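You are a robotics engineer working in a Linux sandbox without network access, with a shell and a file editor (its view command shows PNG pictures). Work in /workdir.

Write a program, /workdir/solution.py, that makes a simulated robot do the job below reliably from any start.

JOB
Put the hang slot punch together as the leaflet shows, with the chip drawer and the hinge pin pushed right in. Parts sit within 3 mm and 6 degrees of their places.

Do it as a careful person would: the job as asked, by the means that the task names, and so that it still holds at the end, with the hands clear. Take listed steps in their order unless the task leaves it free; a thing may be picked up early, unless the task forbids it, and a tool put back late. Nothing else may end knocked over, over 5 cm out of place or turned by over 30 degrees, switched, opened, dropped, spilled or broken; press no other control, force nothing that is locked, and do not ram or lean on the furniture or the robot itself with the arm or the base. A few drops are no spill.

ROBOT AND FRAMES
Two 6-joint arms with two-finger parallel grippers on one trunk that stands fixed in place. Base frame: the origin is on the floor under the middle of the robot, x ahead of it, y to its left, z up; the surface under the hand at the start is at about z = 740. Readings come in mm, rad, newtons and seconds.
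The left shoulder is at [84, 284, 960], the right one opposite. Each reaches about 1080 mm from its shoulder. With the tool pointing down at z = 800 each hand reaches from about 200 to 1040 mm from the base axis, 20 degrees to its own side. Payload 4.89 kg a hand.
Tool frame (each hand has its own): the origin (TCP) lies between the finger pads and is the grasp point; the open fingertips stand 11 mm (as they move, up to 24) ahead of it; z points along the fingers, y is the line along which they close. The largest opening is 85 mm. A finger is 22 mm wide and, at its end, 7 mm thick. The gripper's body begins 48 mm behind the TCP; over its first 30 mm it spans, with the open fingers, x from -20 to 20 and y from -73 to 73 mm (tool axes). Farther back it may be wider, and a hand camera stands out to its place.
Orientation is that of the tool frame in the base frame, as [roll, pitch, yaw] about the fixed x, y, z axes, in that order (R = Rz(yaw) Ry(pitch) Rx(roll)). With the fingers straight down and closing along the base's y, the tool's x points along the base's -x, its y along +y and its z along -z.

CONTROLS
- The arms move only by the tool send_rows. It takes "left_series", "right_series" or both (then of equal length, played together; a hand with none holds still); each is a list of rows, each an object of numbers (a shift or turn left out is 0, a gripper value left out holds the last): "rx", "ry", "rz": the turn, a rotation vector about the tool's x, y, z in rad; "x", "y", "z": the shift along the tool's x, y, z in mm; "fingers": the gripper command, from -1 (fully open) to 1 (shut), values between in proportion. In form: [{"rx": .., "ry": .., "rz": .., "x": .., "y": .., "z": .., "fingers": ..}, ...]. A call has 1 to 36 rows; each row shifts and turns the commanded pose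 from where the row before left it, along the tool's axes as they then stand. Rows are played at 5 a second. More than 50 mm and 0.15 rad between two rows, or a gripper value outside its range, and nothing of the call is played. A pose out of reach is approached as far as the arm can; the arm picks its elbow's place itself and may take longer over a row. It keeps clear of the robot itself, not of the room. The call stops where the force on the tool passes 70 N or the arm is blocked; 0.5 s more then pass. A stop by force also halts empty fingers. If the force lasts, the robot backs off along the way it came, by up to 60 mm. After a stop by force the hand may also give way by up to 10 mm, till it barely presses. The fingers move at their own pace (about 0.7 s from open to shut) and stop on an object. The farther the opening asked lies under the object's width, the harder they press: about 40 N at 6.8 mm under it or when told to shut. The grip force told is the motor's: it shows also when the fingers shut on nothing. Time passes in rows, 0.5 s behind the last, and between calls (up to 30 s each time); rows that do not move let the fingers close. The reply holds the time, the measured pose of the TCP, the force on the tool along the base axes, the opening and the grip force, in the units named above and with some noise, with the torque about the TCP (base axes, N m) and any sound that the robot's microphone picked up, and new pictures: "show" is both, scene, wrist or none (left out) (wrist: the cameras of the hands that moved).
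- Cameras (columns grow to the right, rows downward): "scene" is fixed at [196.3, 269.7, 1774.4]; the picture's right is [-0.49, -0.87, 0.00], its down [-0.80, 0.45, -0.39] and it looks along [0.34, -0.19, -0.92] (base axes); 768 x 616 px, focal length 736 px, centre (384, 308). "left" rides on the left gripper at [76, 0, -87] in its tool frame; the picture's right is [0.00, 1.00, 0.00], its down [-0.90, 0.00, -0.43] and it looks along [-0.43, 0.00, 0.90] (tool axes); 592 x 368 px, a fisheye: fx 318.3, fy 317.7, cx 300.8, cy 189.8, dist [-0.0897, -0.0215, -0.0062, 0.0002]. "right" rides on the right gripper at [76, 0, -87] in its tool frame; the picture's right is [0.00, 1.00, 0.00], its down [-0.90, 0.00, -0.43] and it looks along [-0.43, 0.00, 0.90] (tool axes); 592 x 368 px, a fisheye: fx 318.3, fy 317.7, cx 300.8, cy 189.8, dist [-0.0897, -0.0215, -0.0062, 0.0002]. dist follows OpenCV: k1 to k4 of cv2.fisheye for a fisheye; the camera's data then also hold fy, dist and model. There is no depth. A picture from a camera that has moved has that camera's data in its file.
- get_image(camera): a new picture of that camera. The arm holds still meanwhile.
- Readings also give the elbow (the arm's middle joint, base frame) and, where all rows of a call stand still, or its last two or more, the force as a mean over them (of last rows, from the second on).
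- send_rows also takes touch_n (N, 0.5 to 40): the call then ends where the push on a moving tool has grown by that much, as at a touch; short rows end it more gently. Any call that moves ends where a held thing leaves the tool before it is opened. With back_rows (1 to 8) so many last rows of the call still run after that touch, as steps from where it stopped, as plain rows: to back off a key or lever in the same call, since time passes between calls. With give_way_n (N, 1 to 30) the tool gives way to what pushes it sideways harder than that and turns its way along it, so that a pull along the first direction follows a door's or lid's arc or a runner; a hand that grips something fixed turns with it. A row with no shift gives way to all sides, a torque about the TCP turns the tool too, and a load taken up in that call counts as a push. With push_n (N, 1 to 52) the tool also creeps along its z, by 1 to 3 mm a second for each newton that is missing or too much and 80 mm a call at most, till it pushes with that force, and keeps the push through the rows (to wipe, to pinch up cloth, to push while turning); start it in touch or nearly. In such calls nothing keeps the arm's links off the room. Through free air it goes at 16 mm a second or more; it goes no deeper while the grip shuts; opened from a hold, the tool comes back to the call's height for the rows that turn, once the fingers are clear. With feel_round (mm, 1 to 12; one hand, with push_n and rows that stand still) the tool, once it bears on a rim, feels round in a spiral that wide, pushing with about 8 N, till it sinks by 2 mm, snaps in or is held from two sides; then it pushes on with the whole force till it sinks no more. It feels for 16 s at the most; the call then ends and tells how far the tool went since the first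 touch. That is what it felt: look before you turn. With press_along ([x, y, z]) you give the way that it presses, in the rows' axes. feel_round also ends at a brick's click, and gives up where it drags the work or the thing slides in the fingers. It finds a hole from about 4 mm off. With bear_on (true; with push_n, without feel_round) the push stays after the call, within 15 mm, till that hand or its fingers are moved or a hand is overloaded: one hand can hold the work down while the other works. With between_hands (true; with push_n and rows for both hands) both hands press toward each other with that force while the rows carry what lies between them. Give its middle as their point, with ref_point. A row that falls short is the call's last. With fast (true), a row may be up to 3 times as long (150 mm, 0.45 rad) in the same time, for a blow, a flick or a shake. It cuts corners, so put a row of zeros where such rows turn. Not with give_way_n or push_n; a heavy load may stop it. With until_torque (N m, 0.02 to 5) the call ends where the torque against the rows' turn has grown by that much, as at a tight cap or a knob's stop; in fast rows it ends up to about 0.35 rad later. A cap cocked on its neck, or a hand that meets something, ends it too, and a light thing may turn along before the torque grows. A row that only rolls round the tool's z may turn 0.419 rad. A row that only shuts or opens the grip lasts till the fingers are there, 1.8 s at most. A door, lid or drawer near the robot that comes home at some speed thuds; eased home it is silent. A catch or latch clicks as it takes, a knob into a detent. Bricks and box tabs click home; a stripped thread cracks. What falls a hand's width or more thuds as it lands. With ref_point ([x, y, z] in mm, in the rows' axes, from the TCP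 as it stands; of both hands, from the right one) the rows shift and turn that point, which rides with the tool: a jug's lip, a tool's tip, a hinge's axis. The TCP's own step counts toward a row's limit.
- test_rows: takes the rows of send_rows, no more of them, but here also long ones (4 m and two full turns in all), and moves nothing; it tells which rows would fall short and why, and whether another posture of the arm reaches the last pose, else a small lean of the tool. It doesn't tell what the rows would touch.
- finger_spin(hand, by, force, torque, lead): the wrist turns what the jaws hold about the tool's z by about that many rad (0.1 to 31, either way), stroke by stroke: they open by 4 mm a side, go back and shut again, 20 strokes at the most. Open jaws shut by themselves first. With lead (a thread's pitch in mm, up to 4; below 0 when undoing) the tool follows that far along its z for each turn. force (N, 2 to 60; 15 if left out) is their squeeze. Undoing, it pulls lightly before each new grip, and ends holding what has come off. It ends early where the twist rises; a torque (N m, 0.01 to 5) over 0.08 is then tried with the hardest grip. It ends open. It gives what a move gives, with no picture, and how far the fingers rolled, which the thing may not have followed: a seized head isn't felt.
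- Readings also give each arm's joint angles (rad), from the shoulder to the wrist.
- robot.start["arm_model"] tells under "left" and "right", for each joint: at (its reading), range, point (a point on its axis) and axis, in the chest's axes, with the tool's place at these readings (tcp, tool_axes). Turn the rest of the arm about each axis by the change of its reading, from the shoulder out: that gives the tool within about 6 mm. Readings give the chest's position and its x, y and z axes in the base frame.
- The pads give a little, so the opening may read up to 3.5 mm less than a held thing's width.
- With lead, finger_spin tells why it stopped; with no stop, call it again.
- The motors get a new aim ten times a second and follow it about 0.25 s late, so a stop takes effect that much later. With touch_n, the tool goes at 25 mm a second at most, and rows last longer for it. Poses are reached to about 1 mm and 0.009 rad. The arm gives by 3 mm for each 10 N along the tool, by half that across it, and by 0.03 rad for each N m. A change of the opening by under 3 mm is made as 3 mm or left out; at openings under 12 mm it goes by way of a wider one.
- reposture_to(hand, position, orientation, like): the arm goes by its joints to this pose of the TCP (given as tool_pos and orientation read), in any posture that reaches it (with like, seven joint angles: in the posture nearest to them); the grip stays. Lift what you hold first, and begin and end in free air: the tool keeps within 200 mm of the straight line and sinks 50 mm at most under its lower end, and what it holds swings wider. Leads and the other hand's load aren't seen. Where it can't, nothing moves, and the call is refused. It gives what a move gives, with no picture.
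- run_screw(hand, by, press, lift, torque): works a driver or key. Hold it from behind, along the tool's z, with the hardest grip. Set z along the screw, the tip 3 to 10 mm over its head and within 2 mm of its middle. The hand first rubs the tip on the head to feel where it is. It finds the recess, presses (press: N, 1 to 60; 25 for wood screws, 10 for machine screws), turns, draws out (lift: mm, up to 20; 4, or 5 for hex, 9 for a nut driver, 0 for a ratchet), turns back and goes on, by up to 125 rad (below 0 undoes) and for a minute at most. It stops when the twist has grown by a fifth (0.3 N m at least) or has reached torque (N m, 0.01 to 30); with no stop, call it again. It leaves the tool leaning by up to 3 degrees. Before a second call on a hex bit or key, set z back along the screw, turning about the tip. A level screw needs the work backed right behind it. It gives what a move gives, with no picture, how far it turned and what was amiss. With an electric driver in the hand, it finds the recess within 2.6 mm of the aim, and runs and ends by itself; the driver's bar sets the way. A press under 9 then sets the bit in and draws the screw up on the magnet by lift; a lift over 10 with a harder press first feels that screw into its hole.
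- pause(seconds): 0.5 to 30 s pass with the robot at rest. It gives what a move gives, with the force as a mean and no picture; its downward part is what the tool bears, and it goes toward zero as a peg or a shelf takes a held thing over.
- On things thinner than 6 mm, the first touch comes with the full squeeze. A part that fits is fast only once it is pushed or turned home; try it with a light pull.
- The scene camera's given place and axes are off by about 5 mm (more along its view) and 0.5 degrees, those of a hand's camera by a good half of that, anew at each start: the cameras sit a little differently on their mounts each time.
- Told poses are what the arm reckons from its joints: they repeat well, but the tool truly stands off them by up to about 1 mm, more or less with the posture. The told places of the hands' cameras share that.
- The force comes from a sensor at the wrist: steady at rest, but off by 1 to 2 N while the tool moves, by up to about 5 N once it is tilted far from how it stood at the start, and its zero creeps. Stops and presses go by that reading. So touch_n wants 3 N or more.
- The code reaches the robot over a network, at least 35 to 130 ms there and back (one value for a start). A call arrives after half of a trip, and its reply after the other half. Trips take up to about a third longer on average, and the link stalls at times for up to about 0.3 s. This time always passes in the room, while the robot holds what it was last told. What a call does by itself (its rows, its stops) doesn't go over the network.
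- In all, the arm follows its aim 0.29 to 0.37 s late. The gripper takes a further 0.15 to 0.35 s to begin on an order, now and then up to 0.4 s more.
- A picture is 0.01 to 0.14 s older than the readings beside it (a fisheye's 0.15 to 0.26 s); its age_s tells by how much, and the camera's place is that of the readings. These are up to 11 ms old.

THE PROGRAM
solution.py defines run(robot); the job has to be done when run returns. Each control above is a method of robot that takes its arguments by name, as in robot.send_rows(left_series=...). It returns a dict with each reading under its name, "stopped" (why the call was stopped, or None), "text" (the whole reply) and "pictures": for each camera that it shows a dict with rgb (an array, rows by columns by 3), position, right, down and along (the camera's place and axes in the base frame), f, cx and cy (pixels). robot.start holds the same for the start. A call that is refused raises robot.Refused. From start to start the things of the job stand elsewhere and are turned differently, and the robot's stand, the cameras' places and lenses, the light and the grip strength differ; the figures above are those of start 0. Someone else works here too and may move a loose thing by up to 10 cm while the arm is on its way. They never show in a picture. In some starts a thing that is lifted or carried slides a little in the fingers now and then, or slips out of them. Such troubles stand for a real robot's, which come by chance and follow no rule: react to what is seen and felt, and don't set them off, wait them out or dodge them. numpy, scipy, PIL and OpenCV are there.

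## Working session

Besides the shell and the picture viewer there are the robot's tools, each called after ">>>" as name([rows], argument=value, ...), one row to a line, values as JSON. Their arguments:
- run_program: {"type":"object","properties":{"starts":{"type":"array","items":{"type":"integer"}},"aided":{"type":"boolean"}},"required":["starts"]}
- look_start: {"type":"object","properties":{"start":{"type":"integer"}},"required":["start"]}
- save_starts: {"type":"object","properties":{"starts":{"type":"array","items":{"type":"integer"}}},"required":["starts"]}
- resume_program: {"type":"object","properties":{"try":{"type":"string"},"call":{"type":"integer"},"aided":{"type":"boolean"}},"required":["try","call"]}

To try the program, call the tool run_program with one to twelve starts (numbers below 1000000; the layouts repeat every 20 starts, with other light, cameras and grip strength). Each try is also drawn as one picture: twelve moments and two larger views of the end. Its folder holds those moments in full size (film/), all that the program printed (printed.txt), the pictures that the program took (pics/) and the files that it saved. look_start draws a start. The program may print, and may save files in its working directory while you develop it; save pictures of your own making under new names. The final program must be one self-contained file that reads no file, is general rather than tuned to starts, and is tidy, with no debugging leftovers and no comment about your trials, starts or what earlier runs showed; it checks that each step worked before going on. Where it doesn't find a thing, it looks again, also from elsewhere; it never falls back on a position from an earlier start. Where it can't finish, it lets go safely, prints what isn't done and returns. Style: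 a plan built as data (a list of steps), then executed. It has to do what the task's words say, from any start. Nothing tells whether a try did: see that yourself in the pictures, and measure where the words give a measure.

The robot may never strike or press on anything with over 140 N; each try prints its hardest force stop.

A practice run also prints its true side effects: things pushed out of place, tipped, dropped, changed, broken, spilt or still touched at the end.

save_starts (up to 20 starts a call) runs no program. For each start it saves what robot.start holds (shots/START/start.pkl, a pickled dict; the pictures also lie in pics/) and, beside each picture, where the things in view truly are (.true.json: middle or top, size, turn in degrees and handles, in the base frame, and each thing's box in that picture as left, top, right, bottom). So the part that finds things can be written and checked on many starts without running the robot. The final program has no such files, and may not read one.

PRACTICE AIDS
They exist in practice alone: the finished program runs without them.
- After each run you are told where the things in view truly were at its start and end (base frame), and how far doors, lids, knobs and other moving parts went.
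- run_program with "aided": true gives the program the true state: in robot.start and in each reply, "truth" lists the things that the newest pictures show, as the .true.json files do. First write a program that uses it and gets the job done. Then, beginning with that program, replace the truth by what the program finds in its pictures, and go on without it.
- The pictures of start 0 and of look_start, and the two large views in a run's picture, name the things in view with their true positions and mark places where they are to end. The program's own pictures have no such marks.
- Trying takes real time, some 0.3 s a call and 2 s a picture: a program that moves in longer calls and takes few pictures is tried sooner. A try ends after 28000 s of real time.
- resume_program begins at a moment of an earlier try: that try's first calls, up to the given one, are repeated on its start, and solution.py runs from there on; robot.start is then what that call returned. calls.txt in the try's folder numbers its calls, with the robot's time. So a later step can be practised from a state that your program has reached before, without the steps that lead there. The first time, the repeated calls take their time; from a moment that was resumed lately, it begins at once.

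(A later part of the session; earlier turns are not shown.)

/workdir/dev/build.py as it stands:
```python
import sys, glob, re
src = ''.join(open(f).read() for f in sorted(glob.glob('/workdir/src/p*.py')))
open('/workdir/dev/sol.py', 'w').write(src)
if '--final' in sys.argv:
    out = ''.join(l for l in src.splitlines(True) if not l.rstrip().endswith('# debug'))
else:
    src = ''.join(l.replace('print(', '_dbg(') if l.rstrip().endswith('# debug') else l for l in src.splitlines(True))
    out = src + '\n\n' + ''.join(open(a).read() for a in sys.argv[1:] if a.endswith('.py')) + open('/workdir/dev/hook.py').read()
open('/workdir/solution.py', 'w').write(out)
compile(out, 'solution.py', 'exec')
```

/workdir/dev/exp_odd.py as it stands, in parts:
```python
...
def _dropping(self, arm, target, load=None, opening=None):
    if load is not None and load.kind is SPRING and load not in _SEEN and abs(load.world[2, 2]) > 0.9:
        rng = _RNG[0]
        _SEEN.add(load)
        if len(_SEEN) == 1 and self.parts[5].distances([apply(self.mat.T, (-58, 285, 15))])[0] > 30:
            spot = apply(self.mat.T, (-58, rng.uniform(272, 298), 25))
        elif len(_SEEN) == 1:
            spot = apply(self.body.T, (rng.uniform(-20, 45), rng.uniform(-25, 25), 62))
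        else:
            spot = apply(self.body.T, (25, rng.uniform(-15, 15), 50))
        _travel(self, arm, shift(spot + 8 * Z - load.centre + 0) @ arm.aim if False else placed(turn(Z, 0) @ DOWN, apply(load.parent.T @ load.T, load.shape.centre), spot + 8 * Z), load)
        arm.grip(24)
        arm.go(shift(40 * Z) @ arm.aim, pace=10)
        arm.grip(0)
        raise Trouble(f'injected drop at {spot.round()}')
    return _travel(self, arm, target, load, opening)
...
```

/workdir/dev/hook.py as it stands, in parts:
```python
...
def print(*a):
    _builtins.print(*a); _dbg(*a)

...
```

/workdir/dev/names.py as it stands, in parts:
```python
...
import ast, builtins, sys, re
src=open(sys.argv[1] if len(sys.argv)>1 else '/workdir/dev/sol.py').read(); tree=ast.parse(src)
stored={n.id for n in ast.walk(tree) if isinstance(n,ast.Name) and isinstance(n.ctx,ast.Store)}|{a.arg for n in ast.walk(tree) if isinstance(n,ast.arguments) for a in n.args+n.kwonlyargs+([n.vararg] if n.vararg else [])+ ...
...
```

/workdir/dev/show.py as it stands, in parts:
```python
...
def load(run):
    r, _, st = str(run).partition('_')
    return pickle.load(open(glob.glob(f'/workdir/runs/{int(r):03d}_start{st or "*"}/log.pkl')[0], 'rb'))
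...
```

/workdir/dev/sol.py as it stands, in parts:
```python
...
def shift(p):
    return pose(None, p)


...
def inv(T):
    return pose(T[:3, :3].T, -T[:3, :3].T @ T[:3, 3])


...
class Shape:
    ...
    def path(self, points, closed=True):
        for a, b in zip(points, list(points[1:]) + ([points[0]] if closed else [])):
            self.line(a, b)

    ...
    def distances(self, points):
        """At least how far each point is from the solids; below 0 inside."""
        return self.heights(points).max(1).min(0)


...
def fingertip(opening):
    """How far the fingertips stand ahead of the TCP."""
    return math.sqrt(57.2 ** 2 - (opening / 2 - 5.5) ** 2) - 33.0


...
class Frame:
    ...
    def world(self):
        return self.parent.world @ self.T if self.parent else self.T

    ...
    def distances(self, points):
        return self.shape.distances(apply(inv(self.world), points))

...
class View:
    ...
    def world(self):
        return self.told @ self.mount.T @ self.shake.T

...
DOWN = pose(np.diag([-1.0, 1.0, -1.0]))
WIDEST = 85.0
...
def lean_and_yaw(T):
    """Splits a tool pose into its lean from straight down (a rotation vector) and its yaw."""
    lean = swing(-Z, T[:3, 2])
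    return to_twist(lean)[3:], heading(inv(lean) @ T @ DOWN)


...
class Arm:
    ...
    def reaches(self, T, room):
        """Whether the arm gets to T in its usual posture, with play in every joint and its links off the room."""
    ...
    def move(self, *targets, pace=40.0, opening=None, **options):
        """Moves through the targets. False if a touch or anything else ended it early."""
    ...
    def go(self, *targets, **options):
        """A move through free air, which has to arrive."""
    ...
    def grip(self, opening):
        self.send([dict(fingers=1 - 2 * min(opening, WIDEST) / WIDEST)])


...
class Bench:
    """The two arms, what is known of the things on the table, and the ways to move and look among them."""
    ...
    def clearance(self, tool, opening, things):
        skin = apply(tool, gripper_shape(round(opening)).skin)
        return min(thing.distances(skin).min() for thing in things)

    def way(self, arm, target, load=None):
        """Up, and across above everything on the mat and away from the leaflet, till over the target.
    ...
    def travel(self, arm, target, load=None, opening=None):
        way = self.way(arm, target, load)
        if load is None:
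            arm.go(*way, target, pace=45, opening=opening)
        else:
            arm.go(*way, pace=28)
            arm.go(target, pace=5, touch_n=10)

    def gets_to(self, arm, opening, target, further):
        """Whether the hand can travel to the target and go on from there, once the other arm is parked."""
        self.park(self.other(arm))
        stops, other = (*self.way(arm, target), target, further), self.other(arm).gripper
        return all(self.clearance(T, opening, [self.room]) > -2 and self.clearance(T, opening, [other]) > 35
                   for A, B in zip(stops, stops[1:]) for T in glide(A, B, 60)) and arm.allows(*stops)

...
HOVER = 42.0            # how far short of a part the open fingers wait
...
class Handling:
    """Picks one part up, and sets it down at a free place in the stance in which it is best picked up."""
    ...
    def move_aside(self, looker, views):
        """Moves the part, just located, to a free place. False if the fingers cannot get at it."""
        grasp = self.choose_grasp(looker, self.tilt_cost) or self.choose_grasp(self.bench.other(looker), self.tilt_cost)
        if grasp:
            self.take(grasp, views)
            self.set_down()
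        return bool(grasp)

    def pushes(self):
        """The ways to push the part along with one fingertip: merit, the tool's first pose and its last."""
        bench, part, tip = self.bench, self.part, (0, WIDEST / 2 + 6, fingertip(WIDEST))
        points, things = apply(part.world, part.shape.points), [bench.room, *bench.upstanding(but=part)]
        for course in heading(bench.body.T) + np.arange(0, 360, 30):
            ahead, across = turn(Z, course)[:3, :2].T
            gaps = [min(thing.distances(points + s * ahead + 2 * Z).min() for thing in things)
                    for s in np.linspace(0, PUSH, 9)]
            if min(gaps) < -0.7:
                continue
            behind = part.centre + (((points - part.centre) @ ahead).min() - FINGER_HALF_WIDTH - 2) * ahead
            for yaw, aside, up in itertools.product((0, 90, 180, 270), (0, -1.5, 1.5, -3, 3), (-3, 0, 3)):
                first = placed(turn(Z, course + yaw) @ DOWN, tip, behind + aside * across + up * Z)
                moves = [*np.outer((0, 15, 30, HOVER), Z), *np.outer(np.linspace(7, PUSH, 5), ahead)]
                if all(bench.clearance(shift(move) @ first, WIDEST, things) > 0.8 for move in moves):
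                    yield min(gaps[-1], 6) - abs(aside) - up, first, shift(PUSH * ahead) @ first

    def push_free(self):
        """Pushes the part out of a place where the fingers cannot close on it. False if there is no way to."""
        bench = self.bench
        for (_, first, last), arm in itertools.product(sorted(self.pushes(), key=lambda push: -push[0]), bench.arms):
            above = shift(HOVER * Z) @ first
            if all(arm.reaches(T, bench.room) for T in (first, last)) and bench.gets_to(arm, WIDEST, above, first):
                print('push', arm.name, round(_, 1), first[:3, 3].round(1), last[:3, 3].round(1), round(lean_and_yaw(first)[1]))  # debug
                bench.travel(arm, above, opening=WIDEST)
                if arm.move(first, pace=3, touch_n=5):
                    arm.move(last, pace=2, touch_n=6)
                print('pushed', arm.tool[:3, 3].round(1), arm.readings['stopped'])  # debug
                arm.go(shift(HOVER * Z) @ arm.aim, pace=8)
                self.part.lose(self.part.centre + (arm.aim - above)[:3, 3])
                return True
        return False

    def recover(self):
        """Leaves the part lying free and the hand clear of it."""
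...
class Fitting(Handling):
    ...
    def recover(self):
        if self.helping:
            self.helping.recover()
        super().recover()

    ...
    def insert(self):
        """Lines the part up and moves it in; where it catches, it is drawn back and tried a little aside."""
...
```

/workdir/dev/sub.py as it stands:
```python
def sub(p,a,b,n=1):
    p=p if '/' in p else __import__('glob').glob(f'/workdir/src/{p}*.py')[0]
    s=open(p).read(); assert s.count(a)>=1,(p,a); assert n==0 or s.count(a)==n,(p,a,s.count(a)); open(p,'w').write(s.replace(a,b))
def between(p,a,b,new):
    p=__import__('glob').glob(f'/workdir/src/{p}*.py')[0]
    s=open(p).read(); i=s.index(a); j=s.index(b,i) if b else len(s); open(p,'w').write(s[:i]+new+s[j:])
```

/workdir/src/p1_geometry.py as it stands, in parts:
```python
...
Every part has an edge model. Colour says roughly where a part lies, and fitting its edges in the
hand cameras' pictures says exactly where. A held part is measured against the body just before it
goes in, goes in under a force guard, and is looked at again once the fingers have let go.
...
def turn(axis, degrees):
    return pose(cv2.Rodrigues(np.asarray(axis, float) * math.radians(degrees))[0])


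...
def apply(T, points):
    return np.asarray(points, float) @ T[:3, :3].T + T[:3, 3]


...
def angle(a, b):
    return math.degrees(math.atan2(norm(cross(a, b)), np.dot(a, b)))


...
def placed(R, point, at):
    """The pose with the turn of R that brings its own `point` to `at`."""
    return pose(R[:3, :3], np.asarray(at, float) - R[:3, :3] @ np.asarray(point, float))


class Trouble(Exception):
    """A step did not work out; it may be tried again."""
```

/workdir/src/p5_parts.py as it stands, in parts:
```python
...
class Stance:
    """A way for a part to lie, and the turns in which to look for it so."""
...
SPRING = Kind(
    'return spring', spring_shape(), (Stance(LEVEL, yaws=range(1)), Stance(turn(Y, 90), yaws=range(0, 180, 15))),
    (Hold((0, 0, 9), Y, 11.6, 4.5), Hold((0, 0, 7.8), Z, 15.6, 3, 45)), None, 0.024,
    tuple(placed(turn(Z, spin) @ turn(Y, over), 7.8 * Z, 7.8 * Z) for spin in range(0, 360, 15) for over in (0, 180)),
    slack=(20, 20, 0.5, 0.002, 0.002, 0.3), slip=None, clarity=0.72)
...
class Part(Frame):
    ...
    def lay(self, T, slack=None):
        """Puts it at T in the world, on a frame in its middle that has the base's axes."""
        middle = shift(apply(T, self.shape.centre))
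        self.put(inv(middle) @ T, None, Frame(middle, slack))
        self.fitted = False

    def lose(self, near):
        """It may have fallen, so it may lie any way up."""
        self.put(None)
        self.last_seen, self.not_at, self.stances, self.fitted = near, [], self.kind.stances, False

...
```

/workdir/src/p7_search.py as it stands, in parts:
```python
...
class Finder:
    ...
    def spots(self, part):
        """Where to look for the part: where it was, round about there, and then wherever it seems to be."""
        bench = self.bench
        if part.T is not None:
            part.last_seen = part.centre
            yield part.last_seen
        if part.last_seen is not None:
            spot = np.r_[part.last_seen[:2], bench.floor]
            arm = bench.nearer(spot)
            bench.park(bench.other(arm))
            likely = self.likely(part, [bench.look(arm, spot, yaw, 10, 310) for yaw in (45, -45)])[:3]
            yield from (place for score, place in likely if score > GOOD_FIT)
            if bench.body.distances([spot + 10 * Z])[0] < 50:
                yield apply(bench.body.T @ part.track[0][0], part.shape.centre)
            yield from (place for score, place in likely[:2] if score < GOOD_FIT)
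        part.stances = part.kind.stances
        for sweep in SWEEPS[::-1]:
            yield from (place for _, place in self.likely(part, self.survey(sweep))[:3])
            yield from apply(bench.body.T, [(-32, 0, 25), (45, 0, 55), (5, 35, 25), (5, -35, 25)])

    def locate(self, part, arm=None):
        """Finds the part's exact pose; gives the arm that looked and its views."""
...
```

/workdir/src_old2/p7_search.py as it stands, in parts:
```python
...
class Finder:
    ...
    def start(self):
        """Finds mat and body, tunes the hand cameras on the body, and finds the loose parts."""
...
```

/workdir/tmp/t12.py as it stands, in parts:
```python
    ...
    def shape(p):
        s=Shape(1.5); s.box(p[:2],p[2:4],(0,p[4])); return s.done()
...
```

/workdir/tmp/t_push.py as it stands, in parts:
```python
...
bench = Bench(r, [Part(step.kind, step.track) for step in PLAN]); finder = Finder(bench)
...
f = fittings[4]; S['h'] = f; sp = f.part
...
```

```bash
cd /workdir; export OMP_NUM_THREADS=1 OPENBLAS_NUM_THREADS=1; for r in 208 209 212; do grep -m3 "^\[[0-9]*\] mat\|injected" runs/026_start$r/debug.txt | cut -c1-150;  grep "injected" runs/026_start$r/debug.txt | cut -c1-150; done; cat > tmp/t_push2.py <<'EOF'
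exec(open('/workdir/tmp/t_push.py').read().split('cases = ')[0])
head = bench.parts[5]; head.lay(M @ shift((70, 300, 30)))
for k, T in {'a': M @ shift((-57, 272, 0)), 'b': M @ shift((-54, 305, 0)), 'c': M @ shift((-55, 290, -1)), 'd': M @ shift((-61, 285, -1))}.items():
    sp.lay(T)
    P = sorted(f.pushes(), key=lambda p: -p[0])
    print(k, len(P), [(round(m, 1), (inv(M) @ a)[:3, 3].round().tolist(), (b - a)[:2, 3].round().tolist(), round(lean_and_yaw(a)[1]), bench.left.reaches(a, bench.room), bench.left.reaches(b, bench.room), bench.gets_to(bench.left, WIDEST, shift(HOVER * Z) @ a, a)) for m, a, b in P[:3]])
EOF
python3 tmp/t_push2.py 2>&1 | tail -5
```

```text
[56] mat [432.235 -16.785 745.476   0.      0.      0.001] [0.59 0.76 0.69 0.73 0.65 0.33 0.52 0.8 ] 0.61
[381] return spring: injected drop at [374. 256. 771.]
[429] mat [432.668 -16.687 745.329  -0.      0.001   0.001] [0.71 0.7  0.71 0.65 0.74 0.71 0.66 0.69] 0.7
[381] return spring: injected drop at [374. 256. 771.]
[56] mat [432.563  33.846 745.599   0.     -0.      0.   ] [0.65 0.77 0.76 0.75 0.69 0.37 0.55 0.73] 0.65
[386] return spring: injected drop at [375. 322. 771.]
[386] return spring: injected drop at [375. 322. 771.]
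[56] mat [481.512  83.5   745.56    0.001   0.      0.   ] [0.67 0.7  0.71 0.69 0.68 0.44 0.56 0.85] 0.65
[353] return spring: injected drop at [423. 356. 771.]
[406] mat [481.964  83.588 745.551   0.001   0.001   0.001] [0.72 0.73 0.74 0.7  0.8  0.77 0.7  0.74] 0.74
[353] return spring: injected drop at [423. 356. 771.]
a 24 [(np.float32(5.3), [-106.0, 253.0, 15.0], [0.0, 34.0], -90, np.True_, False, True), (np.float32(5.3), [-106.0, 291.0, 15.0], [0.0, -34.0], -90, False, np.True_, True), (np.float32(3.8), [-104.0, 253.0, 15.0], [0.0, 34.0], -90, np.True_, np.True_, True)]
b 12 [(np.float32(3.8), [-104.0, 286.0, 15.0], [0.0, 34.0], -90, np.True_, False, True), (np.float32(2.3), [-106.0, 286.0, 15.0], [0.0, 34.0], -90, False, False, True), (np.float32(1.7), [-104.0, 324.0, 15.0], [0.0, -34.0], -90, False, np.True_, True)]
c 12 [(np.float32(2.8), [-105.0, 271.0, 14.0], [0.0, 34.0], -90, np.True_, False, True), (np.float32(2.8), [-105.0, 309.0, 14.0], [0.0, -34.0], -90, False, np.True_, True), (np.float32(1.3), [-106.0, 271.0, 14.0], [0.0, 34.0], -90, np.True_, False, True)]
d 18 [(np.float32(4.3), [-110.0, 266.0, 14.0], [0.0, 34.0], -90, False, False, True), (np.float32(4.3), [-110.0, 304.0, 14.0], [0.0, -34.0], -90, False, False, True), (np.float32(2.8), [-108.0, 266.0, 14.0], [0.0, 34.0], -90, np.True_, False, True)]
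```

```bash
cd /workdir; cat src/p4_arm.py
```

```text
# -------------------------------------------------------------------------------------- arms

DOWN = pose(np.diag([-1.0, 1.0, -1.0]))
WIDEST = 85.0
LINK_RADII = (85, 85, 75, 62)       # round the elbow and the three wrist joints
LEAST_REACH = 165.0                 # of the wrist, from the axis that the arm stands on


def lean_and_yaw(T):
    """Splits a tool pose into its lean from straight down (a rotation vector) and its yaw."""
    lean = swing(-Z, T[:3, 2])
    return to_twist(lean)[3:], heading(inv(lean) @ T @ DOWN)


def glide(A, B, pace, extra_yaw=0):
    """Evenly spaced tool poses from A (left out) to B."""
    (lean_a, yaw_a), (lean_b, yaw_b) = lean_and_yaw(A), lean_and_yaw(B)
    yaw = (yaw_b - yaw_a + 180) % 360 - 180 + extra_yaw
    n = max(1, math.ceil(max(norm(B[:3, 3] - A[:3, 3]) / pace,
                             (math.radians(abs(yaw)) + norm(lean_b - lean_a)) / 0.13)))
    return [from_twist(np.r_[A[:3, 3] + s * (B[:3, 3] - A[:3, 3]), lean_a + s * (lean_b - lean_a)])
            @ turn(Z, yaw_a + s * yaw) @ DOWN for s in np.arange(1, n + 1) / n]


def rows_along(poses):
    return [dict(zip(('x', 'y', 'z', 'rx', 'ry', 'rz'), to_twist(inv(a) @ b).tolist()))
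            for a, b in zip(poses, poses[1:])]


class Arm:
    """One arm with its gripper and camera, driven by absolute tool poses."""

    def __init__(self, robot, readings, name):
        self.robot, self.readings, self.name = robot, readings, name
        self.side = 1 if name == 'left' else -1
        model = robot.start['arm_model'][name]
        chest = pose(np.array(readings['chest axes']).T, readings['chest position'])
        self.moving = [i for i, (low, high) in enumerate(model['range']) if high > low]
        self.zero, self.limits = np.array(model['at'])[self.moving], np.array(model['range'])[self.moving]
        self.pivots = apply(chest, model['point'])[self.moving]
        self.axes = np.array(model['axis'])[self.moving] @ chest[:3, :3].T
        self.home = self.aim = self.tool
        self.hand, self.mount = Frame(self.tool), Frame(np.eye(4))

    @property
    def tool(self):
        R = Rotation.from_euler('xyz', self.readings[self.name + '_orientation']).as_matrix()
        return pose(R, self.readings[self.name + '_tool_pos'])

    @property
    def opening(self):
        return self.readings[self.name + '_grip_width']

    @property
    def force(self):
        return np.array(self.readings[self.name + '_wrist_force'])

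    @property
    def gripper(self):
        return Frame(self.tool, shape=gripper_shape(round(self.opening)))

    def chain(self, joints):
        """The joints' pivots and axes, and the tool's pose, at these joint angles."""
        M, pivots, axes = np.eye(4), [], []
        for pivot, axis, q in zip(self.pivots, self.axes, joints - self.zero):
            pivots.append(apply(M, pivot))
            axes.append(M[:3, :3] @ axis)
            M = M @ placed(turn(axis, math.degrees(q)), pivot, pivot)
        return np.array(pivots), np.array(axes), M @ self.home

    def solve(self, T, joints):
        """Joint angles near `joints` that give tool pose T, or None."""
        for _ in range(25):
            pivots, axes, M = self.chain(joints)
            error = np.r_[(T[:3, 3] - M[:3, 3]) / 300, to_twist(T @ inv(M))[3:]]
            if norm(error) < 0.005:
                return joints
            J = np.c_[cross(axes, M[:3, 3] - pivots) / 300, axes].T
            step = J.T @ np.linalg.solve(J @ J.T + 1e-4 * np.eye(6), error)
            joints = joints + step / max(1, abs(step).max() / 0.5)
        return None

    def within(self, joints, margin):
        return joints is not None and bool(
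            ((joints > self.limits[:, 0] + margin) & (joints < self.limits[:, 1] - margin)).all())

    def reaches(self, T, room):
        """Whether the arm gets to T in its usual posture, with play in every joint and its links off the room."""
        joints = self.solve(T, self.zero)
        if joints is None:
            return False
        joints = np.r_[joints[:-1], (joints[-1] + math.pi) % math.tau - math.pi]
        pivots = self.chain(joints)[0]
        return (self.within(joints, np.array([0.1, 0.1, 0.2, 0.1, 0.1, 0.12])) and abs(math.sin(joints[4])) > 0.3
                and norm((pivots[4] - pivots[0])[:2]) > LEAST_REACH and (room.distances(pivots[2:]) > LINK_RADII).all())

    def route(self, targets, pace):
        """Poses through the targets, each time turning the way that the wrist allows."""
        poses, joints = [self.aim], np.array(self.readings[self.name + '_joint angles'])[self.moving]
        for target in targets:
            for extra_yaw in (0, 360, -360):
                leg, q = glide(poses[-1], target, pace, extra_yaw), joints
                for T in glide(poses[-1], target, 60, extra_yaw):
                    q = self.solve(T, q)
                    if not self.within(q, 0.02):
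                        break
                else:
                    poses, joints = poses + leg, q
                    break
            else:
                raise Trouble(f'the {self.name} arm cannot get there')
        return poses

    def allows(self, *targets):
        """Whether the robot, which keeps clear of itself, would take the arm through the targets."""
        with suppress(Trouble, self.robot.Refused):
            poses = self.route(targets, 100)
            some = [poses[round(i)] for i in np.linspace(0, len(poses) - 1, min(len(poses), 37))]
            text = self.robot.test_rows(**{self.name + '_series': rows_along(some)})['text']
            print('   refused', self.name, targets[-1][:3, 3].round(), text[:150]) if 'fall short' in text else 0  # debug
            return 'fall short' not in text
        return False

    def send(self, rows, **options):
        try:
            reply = self.robot.send_rows(**{self.name + '_series': rows}, **options)
        except self.robot.Refused as refusal:
            raise Trouble(f'a move was refused: {refusal}') from None
        self.readings.update(reply)
        self.hand.T = self.tool
        return reply['stopped']

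    def move(self, *targets, pace=40.0, opening=None, **options):
        """Moves through the targets. False if a touch or anything else ended it early."""
        poses = self.route(targets, pace)
        poses.append(poses[-1])
        for first in range(0, len(poses) - 1, 36):
            leg = poses[first:first + 37]
            rows = rows_along(leg)
            if opening is not None:
                rows[0]['fingers'] = 1 - 2 * min(opening, WIDEST) / WIDEST
            stopped = self.send(rows, **options)
            if stopped:
                self.aim = self.nearest_on(leg)
                return False
            self.aim = leg[-1]
        return True

    def nearest_on(self, poses):
        """Where on a path the arm stands, or its own pose if it has left the path."""
        at, best = self.tool[:3, 3], (2.0, self.tool)
        for A, B in zip(poses, poses[1:]):
            step = B[:3, 3] - A[:3, 3]
            s = np.clip((at - A[:3, 3]) @ step / (step @ step + 1e-9), 0, 1)
            T = A @ from_twist(s * to_twist(inv(A) @ B))
            best = min(best, (apart(T, self.tool, 60), T), key=lambda c: c[0])
        return best[1]

    def go(self, *targets, **options):
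        """A move through free air, which has to arrive."""
        for _ in range(3):
            if not self.move(*targets, **options):
                raise Trouble(f'the {self.name} arm was stopped: {self.readings["stopped"]}')
            if apart(self.aim, self.tool, 100) < 3:
                return
            if norm(self.force) > 9:
                raise Trouble(f'the {self.name} hand has met something')
            self.aim, targets = self.tool, targets[-1:]
        raise Trouble(f'the {self.name} arm falls short')

    def settle(self, target, point, across=np.zeros(3)):
        """Works the joints' play out, so that `point` (tool frame) is true across the given direction."""
        self.go(target)
        for tolerance in (0.4, 0.6):
            miss = apply(target, point) - apply(self.tool, point)
            miss -= across * (miss @ across)
            if norm(miss) < tolerance:
                break
            self.move(shift(0.8 * miss) @ self.aim)

    def grip(self, opening):
        self.send([dict(fingers=1 - 2 * min(opening, WIDEST) / WIDEST)])
```

```bash
cd /workdir; export OMP_NUM_THREADS=1 OPENBLAS_NUM_THREADS=1; cat > tmp/e3.py <<'EOF'
import sys; sys.path.insert(0, '/workdir/dev')
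from sub import *
sub('p8', '''    def pushes(self):
        """The ways to push the part along with one fingertip: merit, the tool's first pose and its last."""
        bench, part, tip = self.bench, self.part, (0, WIDEST / 2 + 6, fingertip(WIDEST))
''', '''    def pushes(self, opening):
        """The ways to push the part along with one fingertip: merit, the tool's first pose and its last."""
        bench, part, tip = self.bench, self.part, (0, opening / 2 + 6, fingertip(opening))
''')
sub('p8', '''if all(bench.clearance(shift(move) @ first, WIDEST, things) > 0.8 for move in moves):''', '''if all(bench.clearance(shift(move) @ first, opening, things) > 0.8 for move in moves):''')
sub('p8', '''        bench = self.bench
        for (_, first, last), arm in itertools.product(sorted(self.pushes(), key=lambda push: -push[0]), bench.arms):
            above = shift(HOVER * Z) @ first
            if all(arm.reaches(T, bench.room) for T in (first, last)) and bench.gets_to(arm, WIDEST, above, first):
''', '''        bench, ways = self.bench, [(*push, opening) for opening in (WIDEST, 30) for push in self.pushes(opening)]
        for (_, first, last, opening), arm in itertools.product(sorted(ways, key=lambda way: -way[0]), bench.arms):
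            above = shift(HOVER * Z) @ first
            if all(arm.reaches(T, bench.room) for T in (first, last)) and bench.gets_to(arm, opening, above, first):
''')
sub('p8', '''                bench.travel(arm, above, opening=WIDEST)
                if arm.move(first''', '''                bench.travel(arm, above, opening=opening)
                if arm.move(first''')
EOF
python3 tmp/e3.py; python3 dev/build.py; sed -i 's/f.pushes()/f.pushes(30)/' tmp/t_push2.py; sed -i 's/bench.left, WIDEST/bench.left, 30/' tmp/t_push2.py; python3 tmp/t_push2.py 2>&1 | tail -4 | cut -c1-400; python3 dev/names.py
```

```text
a 48 [(np.float32(5.3), [-36.0, 253.0, 28.0], [0.0, 34.0], 90, np.True_, np.True_, True), (np.float32(5.3), [-78.0, 253.0, 28.0], [0.0, 34.0], -90, np.True_, np.True_, True), (np.float32(5.3), [-78.0, 291.0, 28.0], [0.0, -34.0], -90, np.True_, np.True_, True)]
b 24 [(np.float32(3.8), [-34.0, 286.0, 28.0], [0.0, 34.0], 90, np.True_, np.True_, True), (np.float32(3.8), [-76.0, 286.0, 28.0], [0.0, 34.0], -90, np.True_, np.True_, True), (np.float32(2.3), [-36.0, 286.0, 28.0], [0.0, 34.0], 90, np.True_, np.True_, True)]
c 30 [(np.float32(4.3), [-34.0, 271.0, 27.0], [0.0, 34.0], 90, np.True_, np.True_, True), (np.float32(4.3), [-34.0, 309.0, 27.0], [0.0, -34.0], 90, np.True_, np.True_, True), (np.float32(2.8), [-36.0, 271.0, 27.0], [0.0, 34.0], 90, np.True_, np.True_, True)]
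d 30 [(np.float32(4.3), [-82.0, 266.0, 27.0], [0.0, 34.0], -90, np.True_, np.True_, True), (np.float32(4.3), [-82.0, 304.0, 27.0], [0.0, -34.0], -90, np.True_, np.True_, True), (np.float32(2.8), [-38.0, 266.0, 27.0], [0.0, 34.0], 90, np.True_, np.True_, True)]
undefined set()
attrs never set {'send_rows', 'uniform', 'equations', 'Refused', 'test_rows', 'stride_tricks', 'sliding_window_view', 'normal', 'default_rng', 'get_image'}
unused set() attrs unread set()
long lines []
```

```bash
cd /workdir; export OMP_NUM_THREADS=1 OPENBLAS_NUM_THREADS=1; sed -n 1,40p src/p1_geometry.py; cat > dev/exp_guide.py <<'EOF'
# throw-away stress test: turns the guide over on purpose, and lets a spring fall between the head's rests
_travel, _SEEN, _RNG = Bench.travel, set(), []
def _dropping(self, arm, target, load=None, opening=None):
    if load is not None and load.kind is SPRING and not _SEEN and abs(load.world[2, 2]) > 0.9:
        _SEEN.add(load)
        if self.parts[5].distances([apply(self.mat.T, (-58, 285, 15))])[0] > 30:
            spot = apply(self.mat.T, (-58, _RNG[0].uniform(272, 298), 25))
            _travel(self, arm, placed(turn(Z, 0) @ DOWN, apply(load.parent.T @ load.T, load.shape.centre), spot + 8 * Z), load)
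            arm.grip(24)
            arm.go(shift(40 * Z) @ arm.aim, pace=10)
            arm.grip(0)
            raise Trouble(f'injected drop at {spot.round()}')
    return _travel(self, arm, target, load, opening)
Bench.travel = _dropping

_assemble = assemble
def assemble(fittings):
    if not _RNG:
        bench, finder = fittings[0].bench, fittings[0].finder
        rng = np.random.default_rng(int(abs(bench.robot.start['pictures']['scene']['position'][0]) * 1000))
        _RNG.append(rng)
        part = bench.parts[2]; kind = part.kind
        odd = [turn(Y, 170), turn(Y, 190), turn(X, 175), turn(X, -175)][rng.choice(4, p=(0.4, 0.3, 0.15, 0.15))]
        for _ in range(3):
            h = Handling(bench, finder, part)
            try:
                sighting = finder.locate(part)
                if angle(part.world[2, :3], odd[2, :3]) < 35: break
                part.kind = replace(kind, stances=(Stance(odd),) + kind.stances)
                h.move_aside(*sighting)
                part.kind = kind
                part.lose(part.last_seen if part.T is None else part.centre)
            except Trouble as trouble:
                part.kind = kind
                print('turning', part.name, trouble)
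                h.recover()
        print('turned', part.name, None if part.T is None else part.world[2, :3].round(2))
        if rng.random() < 0.6:
            h = Handling(bench, finder, bench.parts[5])
            try:
                h.move_aside(*finder.locate(bench.parts[5]))
            except Trouble as trouble:
                print('moving head', trouble)
                h.recover()
    _assemble(fittings)
EOF
python3 dev/build.py dev/exp_guide.py
```

```text
"""Assembles the hang slot punch in the leaflet's order.

Every part has an edge model. Colour says roughly where a part lies, and fitting its edges in the
hand cameras' pictures says exactly where. A held part is measured against the body just before it
goes in, goes in under a force guard, and is looked at again once the fingers have let go.
Lengths are in mm, angles in degrees unless a name says otherwise, poses are 4x4 matrices.
"""
import itertools
import math
from contextlib import suppress
from dataclasses import dataclass, replace
from functools import cached_property, lru_cache

import cv2
import numpy as np
from scipy.spatial import ConvexHull
from scipy.spatial.transform import Rotation

# ---------------------------------------------------------------------------------- geometry

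X, Y, Z = np.eye(3)
norm = np.linalg.norm


def cross(a, b):
    return a[..., (1, 2, 0)] * b[..., (2, 0, 1)] - a[..., (2, 0, 1)] * b[..., (1, 2, 0)]


def pose(R=None, p=(0, 0, 0)):
    T = np.eye(4)
    if R is not None:
        T[:3, :3] = R
    T[:3, 3] = p
    return T


def shift(p):
    return pose(None, p)
```

>>> run_program(starts=[215,216,217,218,219,221,222,223], aided=true)

```text
start 215: the program ran to its end; ended at 1176 s after 628 calls; force stops 0; side effects: none; picture: runs/027_start215/film.png
truly, at the start (base frame, mm): chip drawer middle [309.0, -214.0, 754.0], turned -119.0 degrees; die plate middle [394.0, 204.0, 756.0], turned -90.0 degrees; guide block middle [508.0, 204.0, 757.0], turned -90.0 degrees; return spring middle [492.0, 328.0, 754.0], turned 47.0 degrees; return spring middle [446.0, 379.0, 754.0], turned 119.0 degrees; punch head middle [391.0, 76.0, 754.0], turned 9.0 degrees; slot punch lever middle [387.0, -332.0, 753.0], turned 94.0 degrees; hinge pin middle [497.0, -258.0, 751.0], turned 168.0 degrees; slot punch body middle [524.0, 34.0, 781.0], turned -90.0 degrees; grey work mat middle [482.0, 34.0, 755.0], turned -90.0 degrees; punch leaflet middle [812.0, -1.0, 873.0], turned -84.0 degrees
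truly, at the end (base frame, mm): chip drawer middle [507.0, 28.0, 756.0], turned -90.0 degrees; die plate middle [517.0, 40.0, 768.0], turned -90.0 degrees; guide block middle [521.0, 40.0, 775.0], turned -90.0 degrees; return spring middle [531.0, 57.0, 788.0], turned 12.0 degrees; punch head middle [526.0, 40.0, 791.0], turned -90.0 degrees; slot punch lever middle [526.0, 39.0, 808.0], turned -90.0 degrees; hinge pin middle [572.0, 32.0, 806.0], turned -90.0 degrees
turned guide block [-0. -0. -1.]
chip drawer: the right arm was stopped: stopped in row 11 (right hand): the held thing left the tool; the commanded pose is now the measured one
guide block: the fingers missed the guide block
return spring: injected drop at [425. 318. 770.]
The punch is put together.
cpu 205 pictures 142

start 216: the program ran to its end; ended at 1383 s after 697 calls; force stops 0; side effects: none; picture: runs/027_start216/film.png
truly, at the start (base frame, mm): chip drawer middle [493.0, -232.0, 754.0], turned -88.0 degrees; die plate middle [444.0, 154.0, 756.0], turned -90.0 degrees; guide block middle [558.0, 154.0, 757.0], turned -90.0 degrees; return spring middle [418.0, 210.0, 754.0], turned -1.0 degrees; return spring middle [660.0, 251.0, 754.0], turned 7.0 degrees; punch head middle [500.0, 401.0, 751.0], turned -142.0 degrees; slot punch lever middle [527.0, -128.0, 753.0], turned -112.0 degrees; hinge pin middle [452.0, -392.0, 751.0], turned -21.0 degrees; slot punch body middle [574.0, -16.0, 781.0], turned -90.0 degrees; grey work mat middle [532.0, -16.0, 755.0], turned -90.0 degrees; punch leaflet middle [860.0, 47.0, 873.0], turned -97.0 degrees
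truly, at the end (base frame, mm): chip drawer middle [555.0, -22.0, 756.0], turned -90.0 degrees; die plate middle [566.0, -10.0, 768.0], turned -90.0 degrees; guide block middle [570.0, -10.0, 775.0], turned -90.0 degrees; return spring middle [579.0, 8.0, 788.0], turned 0.0 degrees; punch head middle [575.0, -10.0, 791.0], turned -90.0 degrees; slot punch lever middle [574.0, -10.0, 808.0], turned -90.0 degrees; hinge pin middle [620.0, -17.0, 805.0], turned -90.0 degrees
turned guide block [ 0. -0. -1.]
chip drawer: the chip drawer has moved
return spring: injected drop at [474. 278. 771.]
The punch is put together.
cpu 298 pictures 166

start 217: the program ran to its end; ended at 1764 s after 902 calls; force stops 0; side effects: none; picture: runs/027_start217/film.png
truly, at the start (base frame, mm): chip drawer middle [383.0, -155.0, 754.0], turned 75.0 degrees; die plate middle [444.0, 304.0, 756.0], turned -90.0 degrees; guide block middle [558.0, 304.0, 757.0], turned -90.0 degrees; return spring middle [464.0, 193.0, 754.0], turned -117.0 degrees; return spring middle [384.0, 296.0, 754.0], turned 180.0 degrees; punch head middle [650.0, 441.0, 754.0], turned -65.0 degrees; slot punch lever middle [481.0, -273.0, 752.0], turned 85.0 degrees; hinge pin middle [522.0, -194.0, 751.0], turned -168.0 degrees; slot punch body middle [574.0, 134.0, 781.0], turned -90.0 degrees; grey work mat middle [532.0, 134.0, 755.0], turned -90.0 degrees; punch leaflet middle [870.0, 142.0, 873.0], turned -89.0 degrees
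truly, at the end (base frame, mm): chip drawer middle [556.0, 127.0, 756.0], turned -90.0 degrees; die plate middle [567.0, 140.0, 768.0], turned -91.0 degrees; guide block middle [571.0, 139.0, 775.0], turned -90.0 degrees; return spring middle [580.0, 155.0, 788.0], turned 154.0 degrees; punch head middle [576.0, 139.0, 791.0], turned -90.0 degrees; slot punch lever middle [576.0, 140.0, 808.0], turned -90.0 degrees; hinge pin middle [622.0, 132.0, 806.0], turned -91.0 degrees
turned guide block [-0.  0. -1.]
guide block: the left arm was stopped: stopped in row 11 (left hand): the held thing left the tool; the commanded pose is now the measured one
guide block: the left arm was stopped: stopped in row 13 (left hand): the held thing left the tool; the commanded pose is now the measured one
guide block: the left arm was stopped: stopped in row 5 (left hand): the held thing left the tool; the commanded pose is now the measured one
guide block: the left arm was stopped: stopped in row 13 (left hand): the held thing left the tool; the commanded pose is now the measured one
return spring: injected drop at [474. 421. 771.]
return spring: the return spring is not to be seen
punch head: the left arm was stopped: stopped in row 8 (left hand): the held thing left the tool; the commanded pose is now the measured one
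slot punch lever: the right arm was stopped: stopped in row 4 (right hand): the held thing left the tool; the commanded pose is now the measured one
hinge pin: the right arm was stopped: stopped in row 7 (right hand): the held thing left the tool; the commanded pose is now the measured one
The punch is put together.
cpu 296 pictures 206

start 218: the program ran to its end; ended at 1433 s after 720 calls; force stops 0; side effects: none; picture: runs/027_start218/film.png
truly, at the start (base frame, mm): chip drawer middle [396.0, -200.0, 754.0], turned -17.0 degrees; die plate middle [444.0, 154.0, 756.0], turned -90.0 degrees; guide block middle [558.0, 154.0, 757.0], turned -90.0 degrees; return spring middle [499.0, 125.0, 754.0], turned 115.0 degrees; return spring middle [603.0, 136.0, 754.0], turned 22.0 degrees; punch head middle [624.0, 331.0, 754.0], turned -31.0 degrees; slot punch lever middle [512.0, -401.0, 753.0], turned 63.0 degrees; hinge pin middle [488.0, -291.0, 751.0], turned 17.0 degrees; slot punch body middle [574.0, -16.0, 781.0], turned -90.0 degrees; grey work mat middle [532.0, -16.0, 755.0], turned -90.0 degrees; punch leaflet middle [845.0, -49.0, 873.0], turned -91.0 degrees
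truly, at the end (base frame, mm): chip drawer middle [556.0, -24.0, 756.0], turned -91.0 degrees; die plate middle [566.0, -12.0, 768.0], turned -90.0 degrees; guide block middle [570.0, -12.0, 775.0], turned -90.0 degrees; punch head middle [575.0, -12.0, 791.0], turned -91.0 degrees; slot punch lever middle [575.0, -12.0, 808.0], turned -90.0 degrees; hinge pin middle [621.0, -19.0, 806.0], turned -91.0 degrees
turned guide block [ 0.   -0.01 -1.  ]
guide block: the left arm was stopped: stopped in row 12 (left hand): the held thing left the tool; the commanded pose is now the measured one
guide block: the left arm was stopped: stopped in row 5 (left hand): the held thing left the tool; the commanded pose is now the measured one
return spring: injected drop at [474. 260. 771.]
The punch is put together.
cpu 299 pictures 166

start 219: the program ran to its end; ended at 1180 s after 598 calls; force stops 0; side effects: none; picture: runs/027_start219/film.png
truly, at the start (base frame, mm): chip drawer middle [526.0, -185.0, 754.0], turned 108.0 degrees; die plate middle [344.0, 254.0, 756.0], turned -90.0 degrees; guide block middle [458.0, 254.0, 757.0], turned -90.0 degrees; return spring middle [510.0, 391.0, 754.0], turned 132.0 degrees; return spring middle [526.0, 431.0, 754.0], turned -136.0 degrees; punch head middle [327.0, 62.0, 754.0], turned -102.0 degrees; slot punch lever middle [320.0, -58.0, 753.0], turned 54.0 degrees; hinge pin middle [304.0, -309.0, 751.0], turned 3.0 degrees; slot punch body middle [474.0, 84.0, 781.0], turned -90.0 degrees; punch leaflet middle [761.0, 64.0, 873.0], turned -91.0 degrees; grey work mat middle [432.0, 84.0, 755.0], turned -90.0 degrees
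truly, at the end (base frame, mm): chip drawer middle [456.0, 74.0, 756.0], turned -90.0 degrees; die plate middle [467.0, 86.0, 768.0], turned -90.0 degrees; guide block middle [471.0, 86.0, 775.0], turned -90.0 degrees; punch head middle [476.0, 86.0, 791.0], turned -90.0 degrees; slot punch lever middle [476.0, 86.0, 808.0], turned -90.0 degrees; hinge pin middle [522.0, 78.0, 806.0], turned -90.0 degrees
turning guide block the left arm was stopped: stopped in row 18 (left hand): the held thing left the tool; the commanded pose is now the measured one
turned guide block None
die plate: the left arm was stopped: stopped in row 5 (left hand): the held thing left the tool; the commanded pose is now the measured one
guide block: the left arm was stopped: stopped in row 4 (left hand): the held thing left the tool; the commanded pose is now the measured one
return spring: injected drop at [373. 367. 770.]
The punch is put together.
cpu 162 pictures 127

start 221: the program ran to its end; ended at 1111 s after 568 calls; force stops 0; side effects: none; picture: runs/027_start221/film.png
truly, at the start (base frame, mm): chip drawer middle [319.0, -259.0, 754.0], turned 151.0 degrees; die plate middle [394.0, 154.0, 756.0], turned -90.0 degrees; guide block middle [508.0, 154.0, 757.0], turned -90.0 degrees; return spring middle [348.0, 336.0, 754.0], turned 14.0 degrees; return spring middle [550.0, 311.0, 754.0], turned -172.0 degrees; punch head middle [574.0, 194.0, 754.0], turned -175.0 degrees; slot punch lever middle [374.0, 4.0, 753.0], turned 118.0 degrees; hinge pin middle [513.0, -337.0, 751.0], turned -106.0 degrees; slot punch body middle [524.0, -16.0, 781.0], turned -90.0 degrees; grey work mat middle [482.0, -16.0, 755.0], turned -90.0 degrees; punch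 leaflet middle [820.0, 39.0, 873.0], turned -84.0 degrees
truly, at the end (base frame, mm): chip drawer middle [506.0, -22.0, 756.0], turned -89.0 degrees; die plate middle [517.0, -9.0, 768.0], turned -90.0 degrees; guide block middle [521.0, -9.0, 775.0], turned -90.0 degrees; return spring middle [529.0, 8.0, 788.0], turned 20.0 degrees; punch head middle [526.0, -9.0, 791.0], turned -89.0 degrees; slot punch lever middle [526.0, -9.0, 808.0], turned -89.0 degrees; hinge pin middle [571.0, -15.0, 806.0], turned -89.0 degrees
turned guide block [-0.01  0.   -1.  ]
return spring: injected drop at [423. 271. 770.]
The punch is put together.
cpu 175 pictures 124

start 222: the program ran to its end; ended at 2212 s after 1183 calls; force stops 0; side effects: none; picture: runs/027_start222/film.png
truly, at the start (base frame, mm): chip drawer middle [491.0, -131.0, 754.0], turned -8.0 degrees; die plate middle [344.0, 154.0, 756.0], turned -90.0 degrees; guide block middle [458.0, 154.0, 757.0], turned -90.0 degrees; return spring middle [284.0, 255.0, 754.0], turned -158.0 degrees; return spring middle [441.0, 84.0, 754.0], turned 32.0 degrees; punch head middle [393.0, 352.0, 754.0], turned -40.0 degrees; slot punch lever middle [325.0, 5.0, 753.0], turned 68.0 degrees; hinge pin middle [328.0, -135.0, 751.0], turned -53.0 degrees; punch leaflet middle [758.0, -101.0, 873.0], turned -79.0 degrees; slot punch body middle [474.0, -16.0, 781.0], turned -90.0 degrees; grey work mat middle [432.0, -16.0, 755.0], turned -90.0 degrees
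truly, at the end (base frame, mm): chip drawer middle [455.0, -21.0, 756.0], turned -91.0 degrees; die plate middle [466.0, -9.0, 768.0], turned -91.0 degrees; guide block middle [470.0, -9.0, 775.0], turned -91.0 degrees; return spring middle [479.0, 9.0, 788.0], turned 152.0 degrees; punch head middle [475.0, -9.0, 791.0], turned -91.0 degrees; slot punch lever middle [475.0, -9.0, 808.0], turned -90.0 degrees; hinge pin middle [521.0, -17.0, 806.0], turned -90.0 degrees; slot punch body middle [476.0, -9.0, 781.0], turned -91.0 degrees
turning guide block the left arm was stopped: stopped in row 6 (left hand): the held thing left the tool; the commanded pose is now the measured one
turned guide block None
moving head the left arm was stopped: stopped in row 18 (left hand): the force on the tool changed by as much as was asked; the commanded pose now lies on the row's line, as far along as the tool got
guide block: the fingers missed the guide block
guide block: the fingers cannot get at the guide block
guide block: the left arm was stopped: stopped in row 14 (left hand): the held thing left the tool; the commanded pose is now the measured one
guide block: the left arm was stopped: stopped in row 6 (left hand): the held thing left the tool; the commanded pose is now the measured one
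guide block: the guide block has moved
return spring: injected drop at [374. 260. 770.]
return spring: the return spring is not to be seen
return spring: the left arm was stopped: stopped in row 17 (left hand): the held thing left the tool; the commanded pose is now the measured one
return spring: the left arm was stopped: stopped in row 7 (left hand): the held thing left the tool; the commanded pose is now the measured one
punch head: the left arm was stopped: stopped in row 6 (left hand): the held thing left the tool; the commanded pose is now the measured one
The punch is put together.
cpu 431 pictures 284

start 223: the program ran to its end; ended at 1344 s after 693 calls; force stops 0; side effects: none; picture: runs/027_start223/film.png
truly, at the start (base frame, mm): chip drawer middle [482.0, -210.0, 754.0], turned -21.0 degrees; die plate middle [444.0, 154.0, 756.0], turned -90.0 degrees; guide block middle [558.0, 154.0, 757.0], turned -90.0 degrees; return spring middle [482.0, 369.0, 754.0], turned -132.0 degrees; return spring middle [369.0, 50.0, 754.0], turned -98.0 degrees; punch head middle [619.0, 79.0, 754.0], turned -19.0 degrees; slot punch lever middle [650.0, -131.0, 753.0], turned -39.0 degrees; hinge pin middle [549.0, -321.0, 751.0], turned -9.0 degrees; punch leaflet middle [847.0, 45.0, 873.0], turned -87.0 degrees; slot punch body middle [574.0, -16.0, 781.0], turned -90.0 degrees
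truly, at the end (base frame, mm): chip drawer middle [555.0, -21.0, 756.0], turned -91.0 degrees; die plate middle [566.0, -9.0, 768.0], turned -91.0 degrees; guide block middle [570.0, -9.0, 775.0], turned -91.0 degrees; return spring middle [579.0, 7.0, 788.0], turned -150.0 degrees; punch head middle [575.0, -9.0, 791.0], turned -91.0 degrees; slot punch lever middle [575.0, -9.0, 808.0], turned -91.0 degrees; hinge pin middle [621.0, -17.0, 806.0], turned -91.0 degrees
turned guide block [ 0.  0. -1.]
return spring: injected drop at [474. 271. 771.]
return spring: the return spring is not to be seen
The punch is put together.
cpu 230 pictures 166
```

```bash
cd /workdir; sed -n 40,200p src/p1_geometry.py; sed -n '/^def plate_shape/,/^def mat_shape/p' src/p2_shapes.py; cat dev/check.py | head -40
```

```text
def turn(axis, degrees):
    return pose(cv2.Rodrigues(np.asarray(axis, float) * math.radians(degrees))[0])


def inv(T):
    return pose(T[:3, :3].T, -T[:3, :3].T @ T[:3, 3])


def apply(T, points):
    return np.asarray(points, float) @ T[:3, :3].T + T[:3, 3]


def from_twist(v):
    return pose(cv2.Rodrigues(np.array(v[3:], float))[0], v[:3])


def to_twist(T):
    return np.r_[T[:3, 3], Rotation.from_matrix(T[:3, :3]).as_rotvec()]


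def apart(A, B, arm):
    """How far two poses are apart, a turn counting as the way it moves a point at `arm`."""
    return norm(to_twist(inv(A) @ B) * (1, 1, 1, arm, arm, arm))


def angle(a, b):
    return math.degrees(math.atan2(norm(cross(a, b)), np.dot(a, b)))


def swing(a, b):
    """The least turn that takes direction a to direction b."""
    axis = cross(a, b)
    if norm(axis) < 1e-9:
        axis = cross(a, np.array([0.36, 0.48, 0.8]))
    return turn(axis / norm(axis), angle(a, b))


def heading(T):
    return math.degrees(math.atan2(T[1, 0], T[0, 0]))


def placed(R, point, at):
    """The pose with the turn of R that brings its own `point` to `at`."""
    return pose(R[:3, :3], np.asarray(at, float) - R[:3, :3] @ np.asarray(point, float))


class Trouble(Exception):
    """A step did not work out; it may be tried again."""


def plate_shape(front, height, step=None):
    """Die plate or guide block. Origin on the underside between the two post holes."""
    s, ys = Shape(), (-28.55, 28.55)
    if step:
        outline = [(front, step), (-14, step), (-14, 0), (14, 0), (14, height), (front, height)]
        s.prism(outline, ys, but=outline[1])
        s.block((front, 14), ys, (step, height))
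        s.block((-14, 14), ys, (0, height))
    else:
        s.box((front, 14), ys, (0, height))
    for z, out in ((height, 0.02), (step or 0, -0.02)):
        s.line((-26, -10.8, z + out), (-26, 10.8, z + out))
        s.arc((-20.3, 0, z + out), X, Y, 5.2, -70, 70, 6)
        for k in (-1, 1):
            s.arc((-23, k * 10.8, z + out), X, k * Y, 3.0, 0, 180, 6)
            s.line((-20, k * 6, z + out), (-20, k * 10.8, z + out))
            s.arc((0, k * POST_Y, height if out > 0 else 0), X, Y, 2.55)
    return s.done()


def head_shape():
    """Origin on the plate's underside between the two post holes; the punch hangs at -x."""
    s, top, tip = Shape(), 7.8, -23.4
    s.box((-28.2, 20.3), (-28.6, 28.6), (0, top))
    for z in (top, top + 3.5):
        s.arc((-0.8, 0, z), X, Y, 6.8, n=20)
    s.drum((-0.8, 0, top), (-0.8, 0, top + 3.5), X, Y, 6.8)
    for k in (-1, 1):
        for z in (0, top):
            s.arc((0, k * POST_Y, z), X, Y, 2.7)
        s.line((-22.9, k * 10.9, 0), (-22.9, k * 10.9, tip), 2.85)
        s.arc((-22.9, k * 10.9, tip), X, k * Y, 2.85, 0, 180, 6)
    s.line((-25.7, -10.9, tip), (-25.7, 10.9, tip))
    s.solid([(-22.9 + 2.85 * math.cos(a), k * (10.9 + 2.85 * math.sin(a)), z)
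             for a in np.arange(5) * math.pi / 4 for k in (-1, 1) for z in (0, tip)])
    return s.done()


def drawer_shape():
    """Origin under the middle of the nose; the handle is at -y."""
    s, rim = Shape(), 11.8
    s.box((-18.5, 18.5), (-67.8, 0), (0.6, rim))
    s.path([(-15.6, -64.9, rim), (15.6, -64.9, rim), (15.6, -2.9, rim), (-15.6, -2.9, rim)])
    s.gap = 1.0
    s.box((-10.9, 10.9), (-83.2, -68.1), (1.0, 16.4))
    return s.done()


def spring_shape():
    """Origin under the middle; the axis is z."""
    s = Shape(gap=1.0)
    s.line(0.8 * Z, 14.8 * Z, 5.8)
    for z in (0.3, 15.3):
        s.arc(z * Z, X, Y, 5.8, n=28)
        s.arc(z * Z, X, Y, 4.0, n=20)
    s.drum(0.2 * Z, 15.4 * Z, X, Y, 5.8)
    return s.done()


def lever_shape():
    """Origin in the middle of the bore; the lever reaches out to -x."""
    s, ys = Shape(), (-27.7, 27.7)
    back = [(7.6, 8.8), (6.3, 11.8), (3.3, 13.1), (-46.7, 14.8), (-99.1, 11.5), (-99.1, 3)]
    for y in ys:
        s.path([(x, y, z) for x, z in back + [(-7.8, 3), (-7.8, -9.6), (7.6, -9.6)]])
        s.arc((0, y, 0), X, Z, 3.25)
    for x, z in ((-99.1, 11.5), (-99.1, 3), (-7.8, -9.6), (7.6, -9.6)):
        s.line((x, ys[0], z), (x, ys[1], z))
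    s.line((3.3, ys[0], 8.8), (3.3, ys[1], 8.8), 4.3)
    s.solid([(x, y, z) for x, z in back + [(7.6, 3)] for y in ys])
    s.block((-7.8, 7.6), ys, (-9.6, 4))
    return s.done()


def pin_shape():
    """Origin in the knob's inner face; the tip is at +y."""
    s = Shape(gap=1.5)
    s.line(0 * Y, 68 * Y, 2.3)
    s.line(68 * Y, 76 * Y, 2.3, 1.6)
    s.arc(76 * Y, X, Z, 1.6, n=8)
    s.line(-14 * Y, 0 * Y, 6.65)
    for y in (-14, 0):
        s.arc(y * Y, X, Z, 6.65, n=24)
    s.drum(-14 * Y, 0 * Y, X, Z, 6.65)
    s.drum(0 * Y, 68 * Y, X, Z, 2.3)
    s.drum(0 * Y, 76 * Y, X, Z, 1.6)
    return s.done()


MAT_HALF, MAT_THICKNESS = np.array([170.0, 400.0]), 6.0


def mat_shape(rim=True):
"""check.py RUN : troubles and the true end poses relative to the body, from aided logs"""
import sys,glob,pickle,numpy as np
SEAT={'drawer':(-20,-12,756),'plate':(-10,0,768),'block':(-6,0,775),'head':(-1,0,791),'lever':(-1,0,808),'pin':(45,-7.5,806)}
for d in sorted(glob.glob(f'/workdir/runs/{int(sys.argv[1]):03d}_start*')):
    L=pickle.load(open(d+'/log.pkl','rb')); last={}; springs=[]; F=0
    for n,kw,r in L['calls']:
        T=r.get('truth') or []
        for s in ('left','right'): F=max(F,np.linalg.norm(r.get(s+'_wrist_force',[0])))
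        for t in T: last[t['name'].split()[-1]]=t
        sp=[t for t in T if 'spring' in t['name']]
        if len(sp)==2: springs=sp
    b=last['plate']; a=np.radians(b['yaw']+90); R=np.array([[np.cos(a),np.sin(a),0],[-np.sin(a),np.cos(a),0],[0,0,1]])
    o=np.array(b['centre'])*(1,1,0)
    rel=lambda t:R@(np.array(t['centre'])-o)+(-10,0,0)
    print(d[-3:],'F',round(F),' '.join(f"{k}{np.round(rel(last[k])-v).astype(int).tolist()}/{last[k]['tilt']}".replace(' ','') for k,v in SEAT.items()),[t['centre'][2] for t in springs])
```

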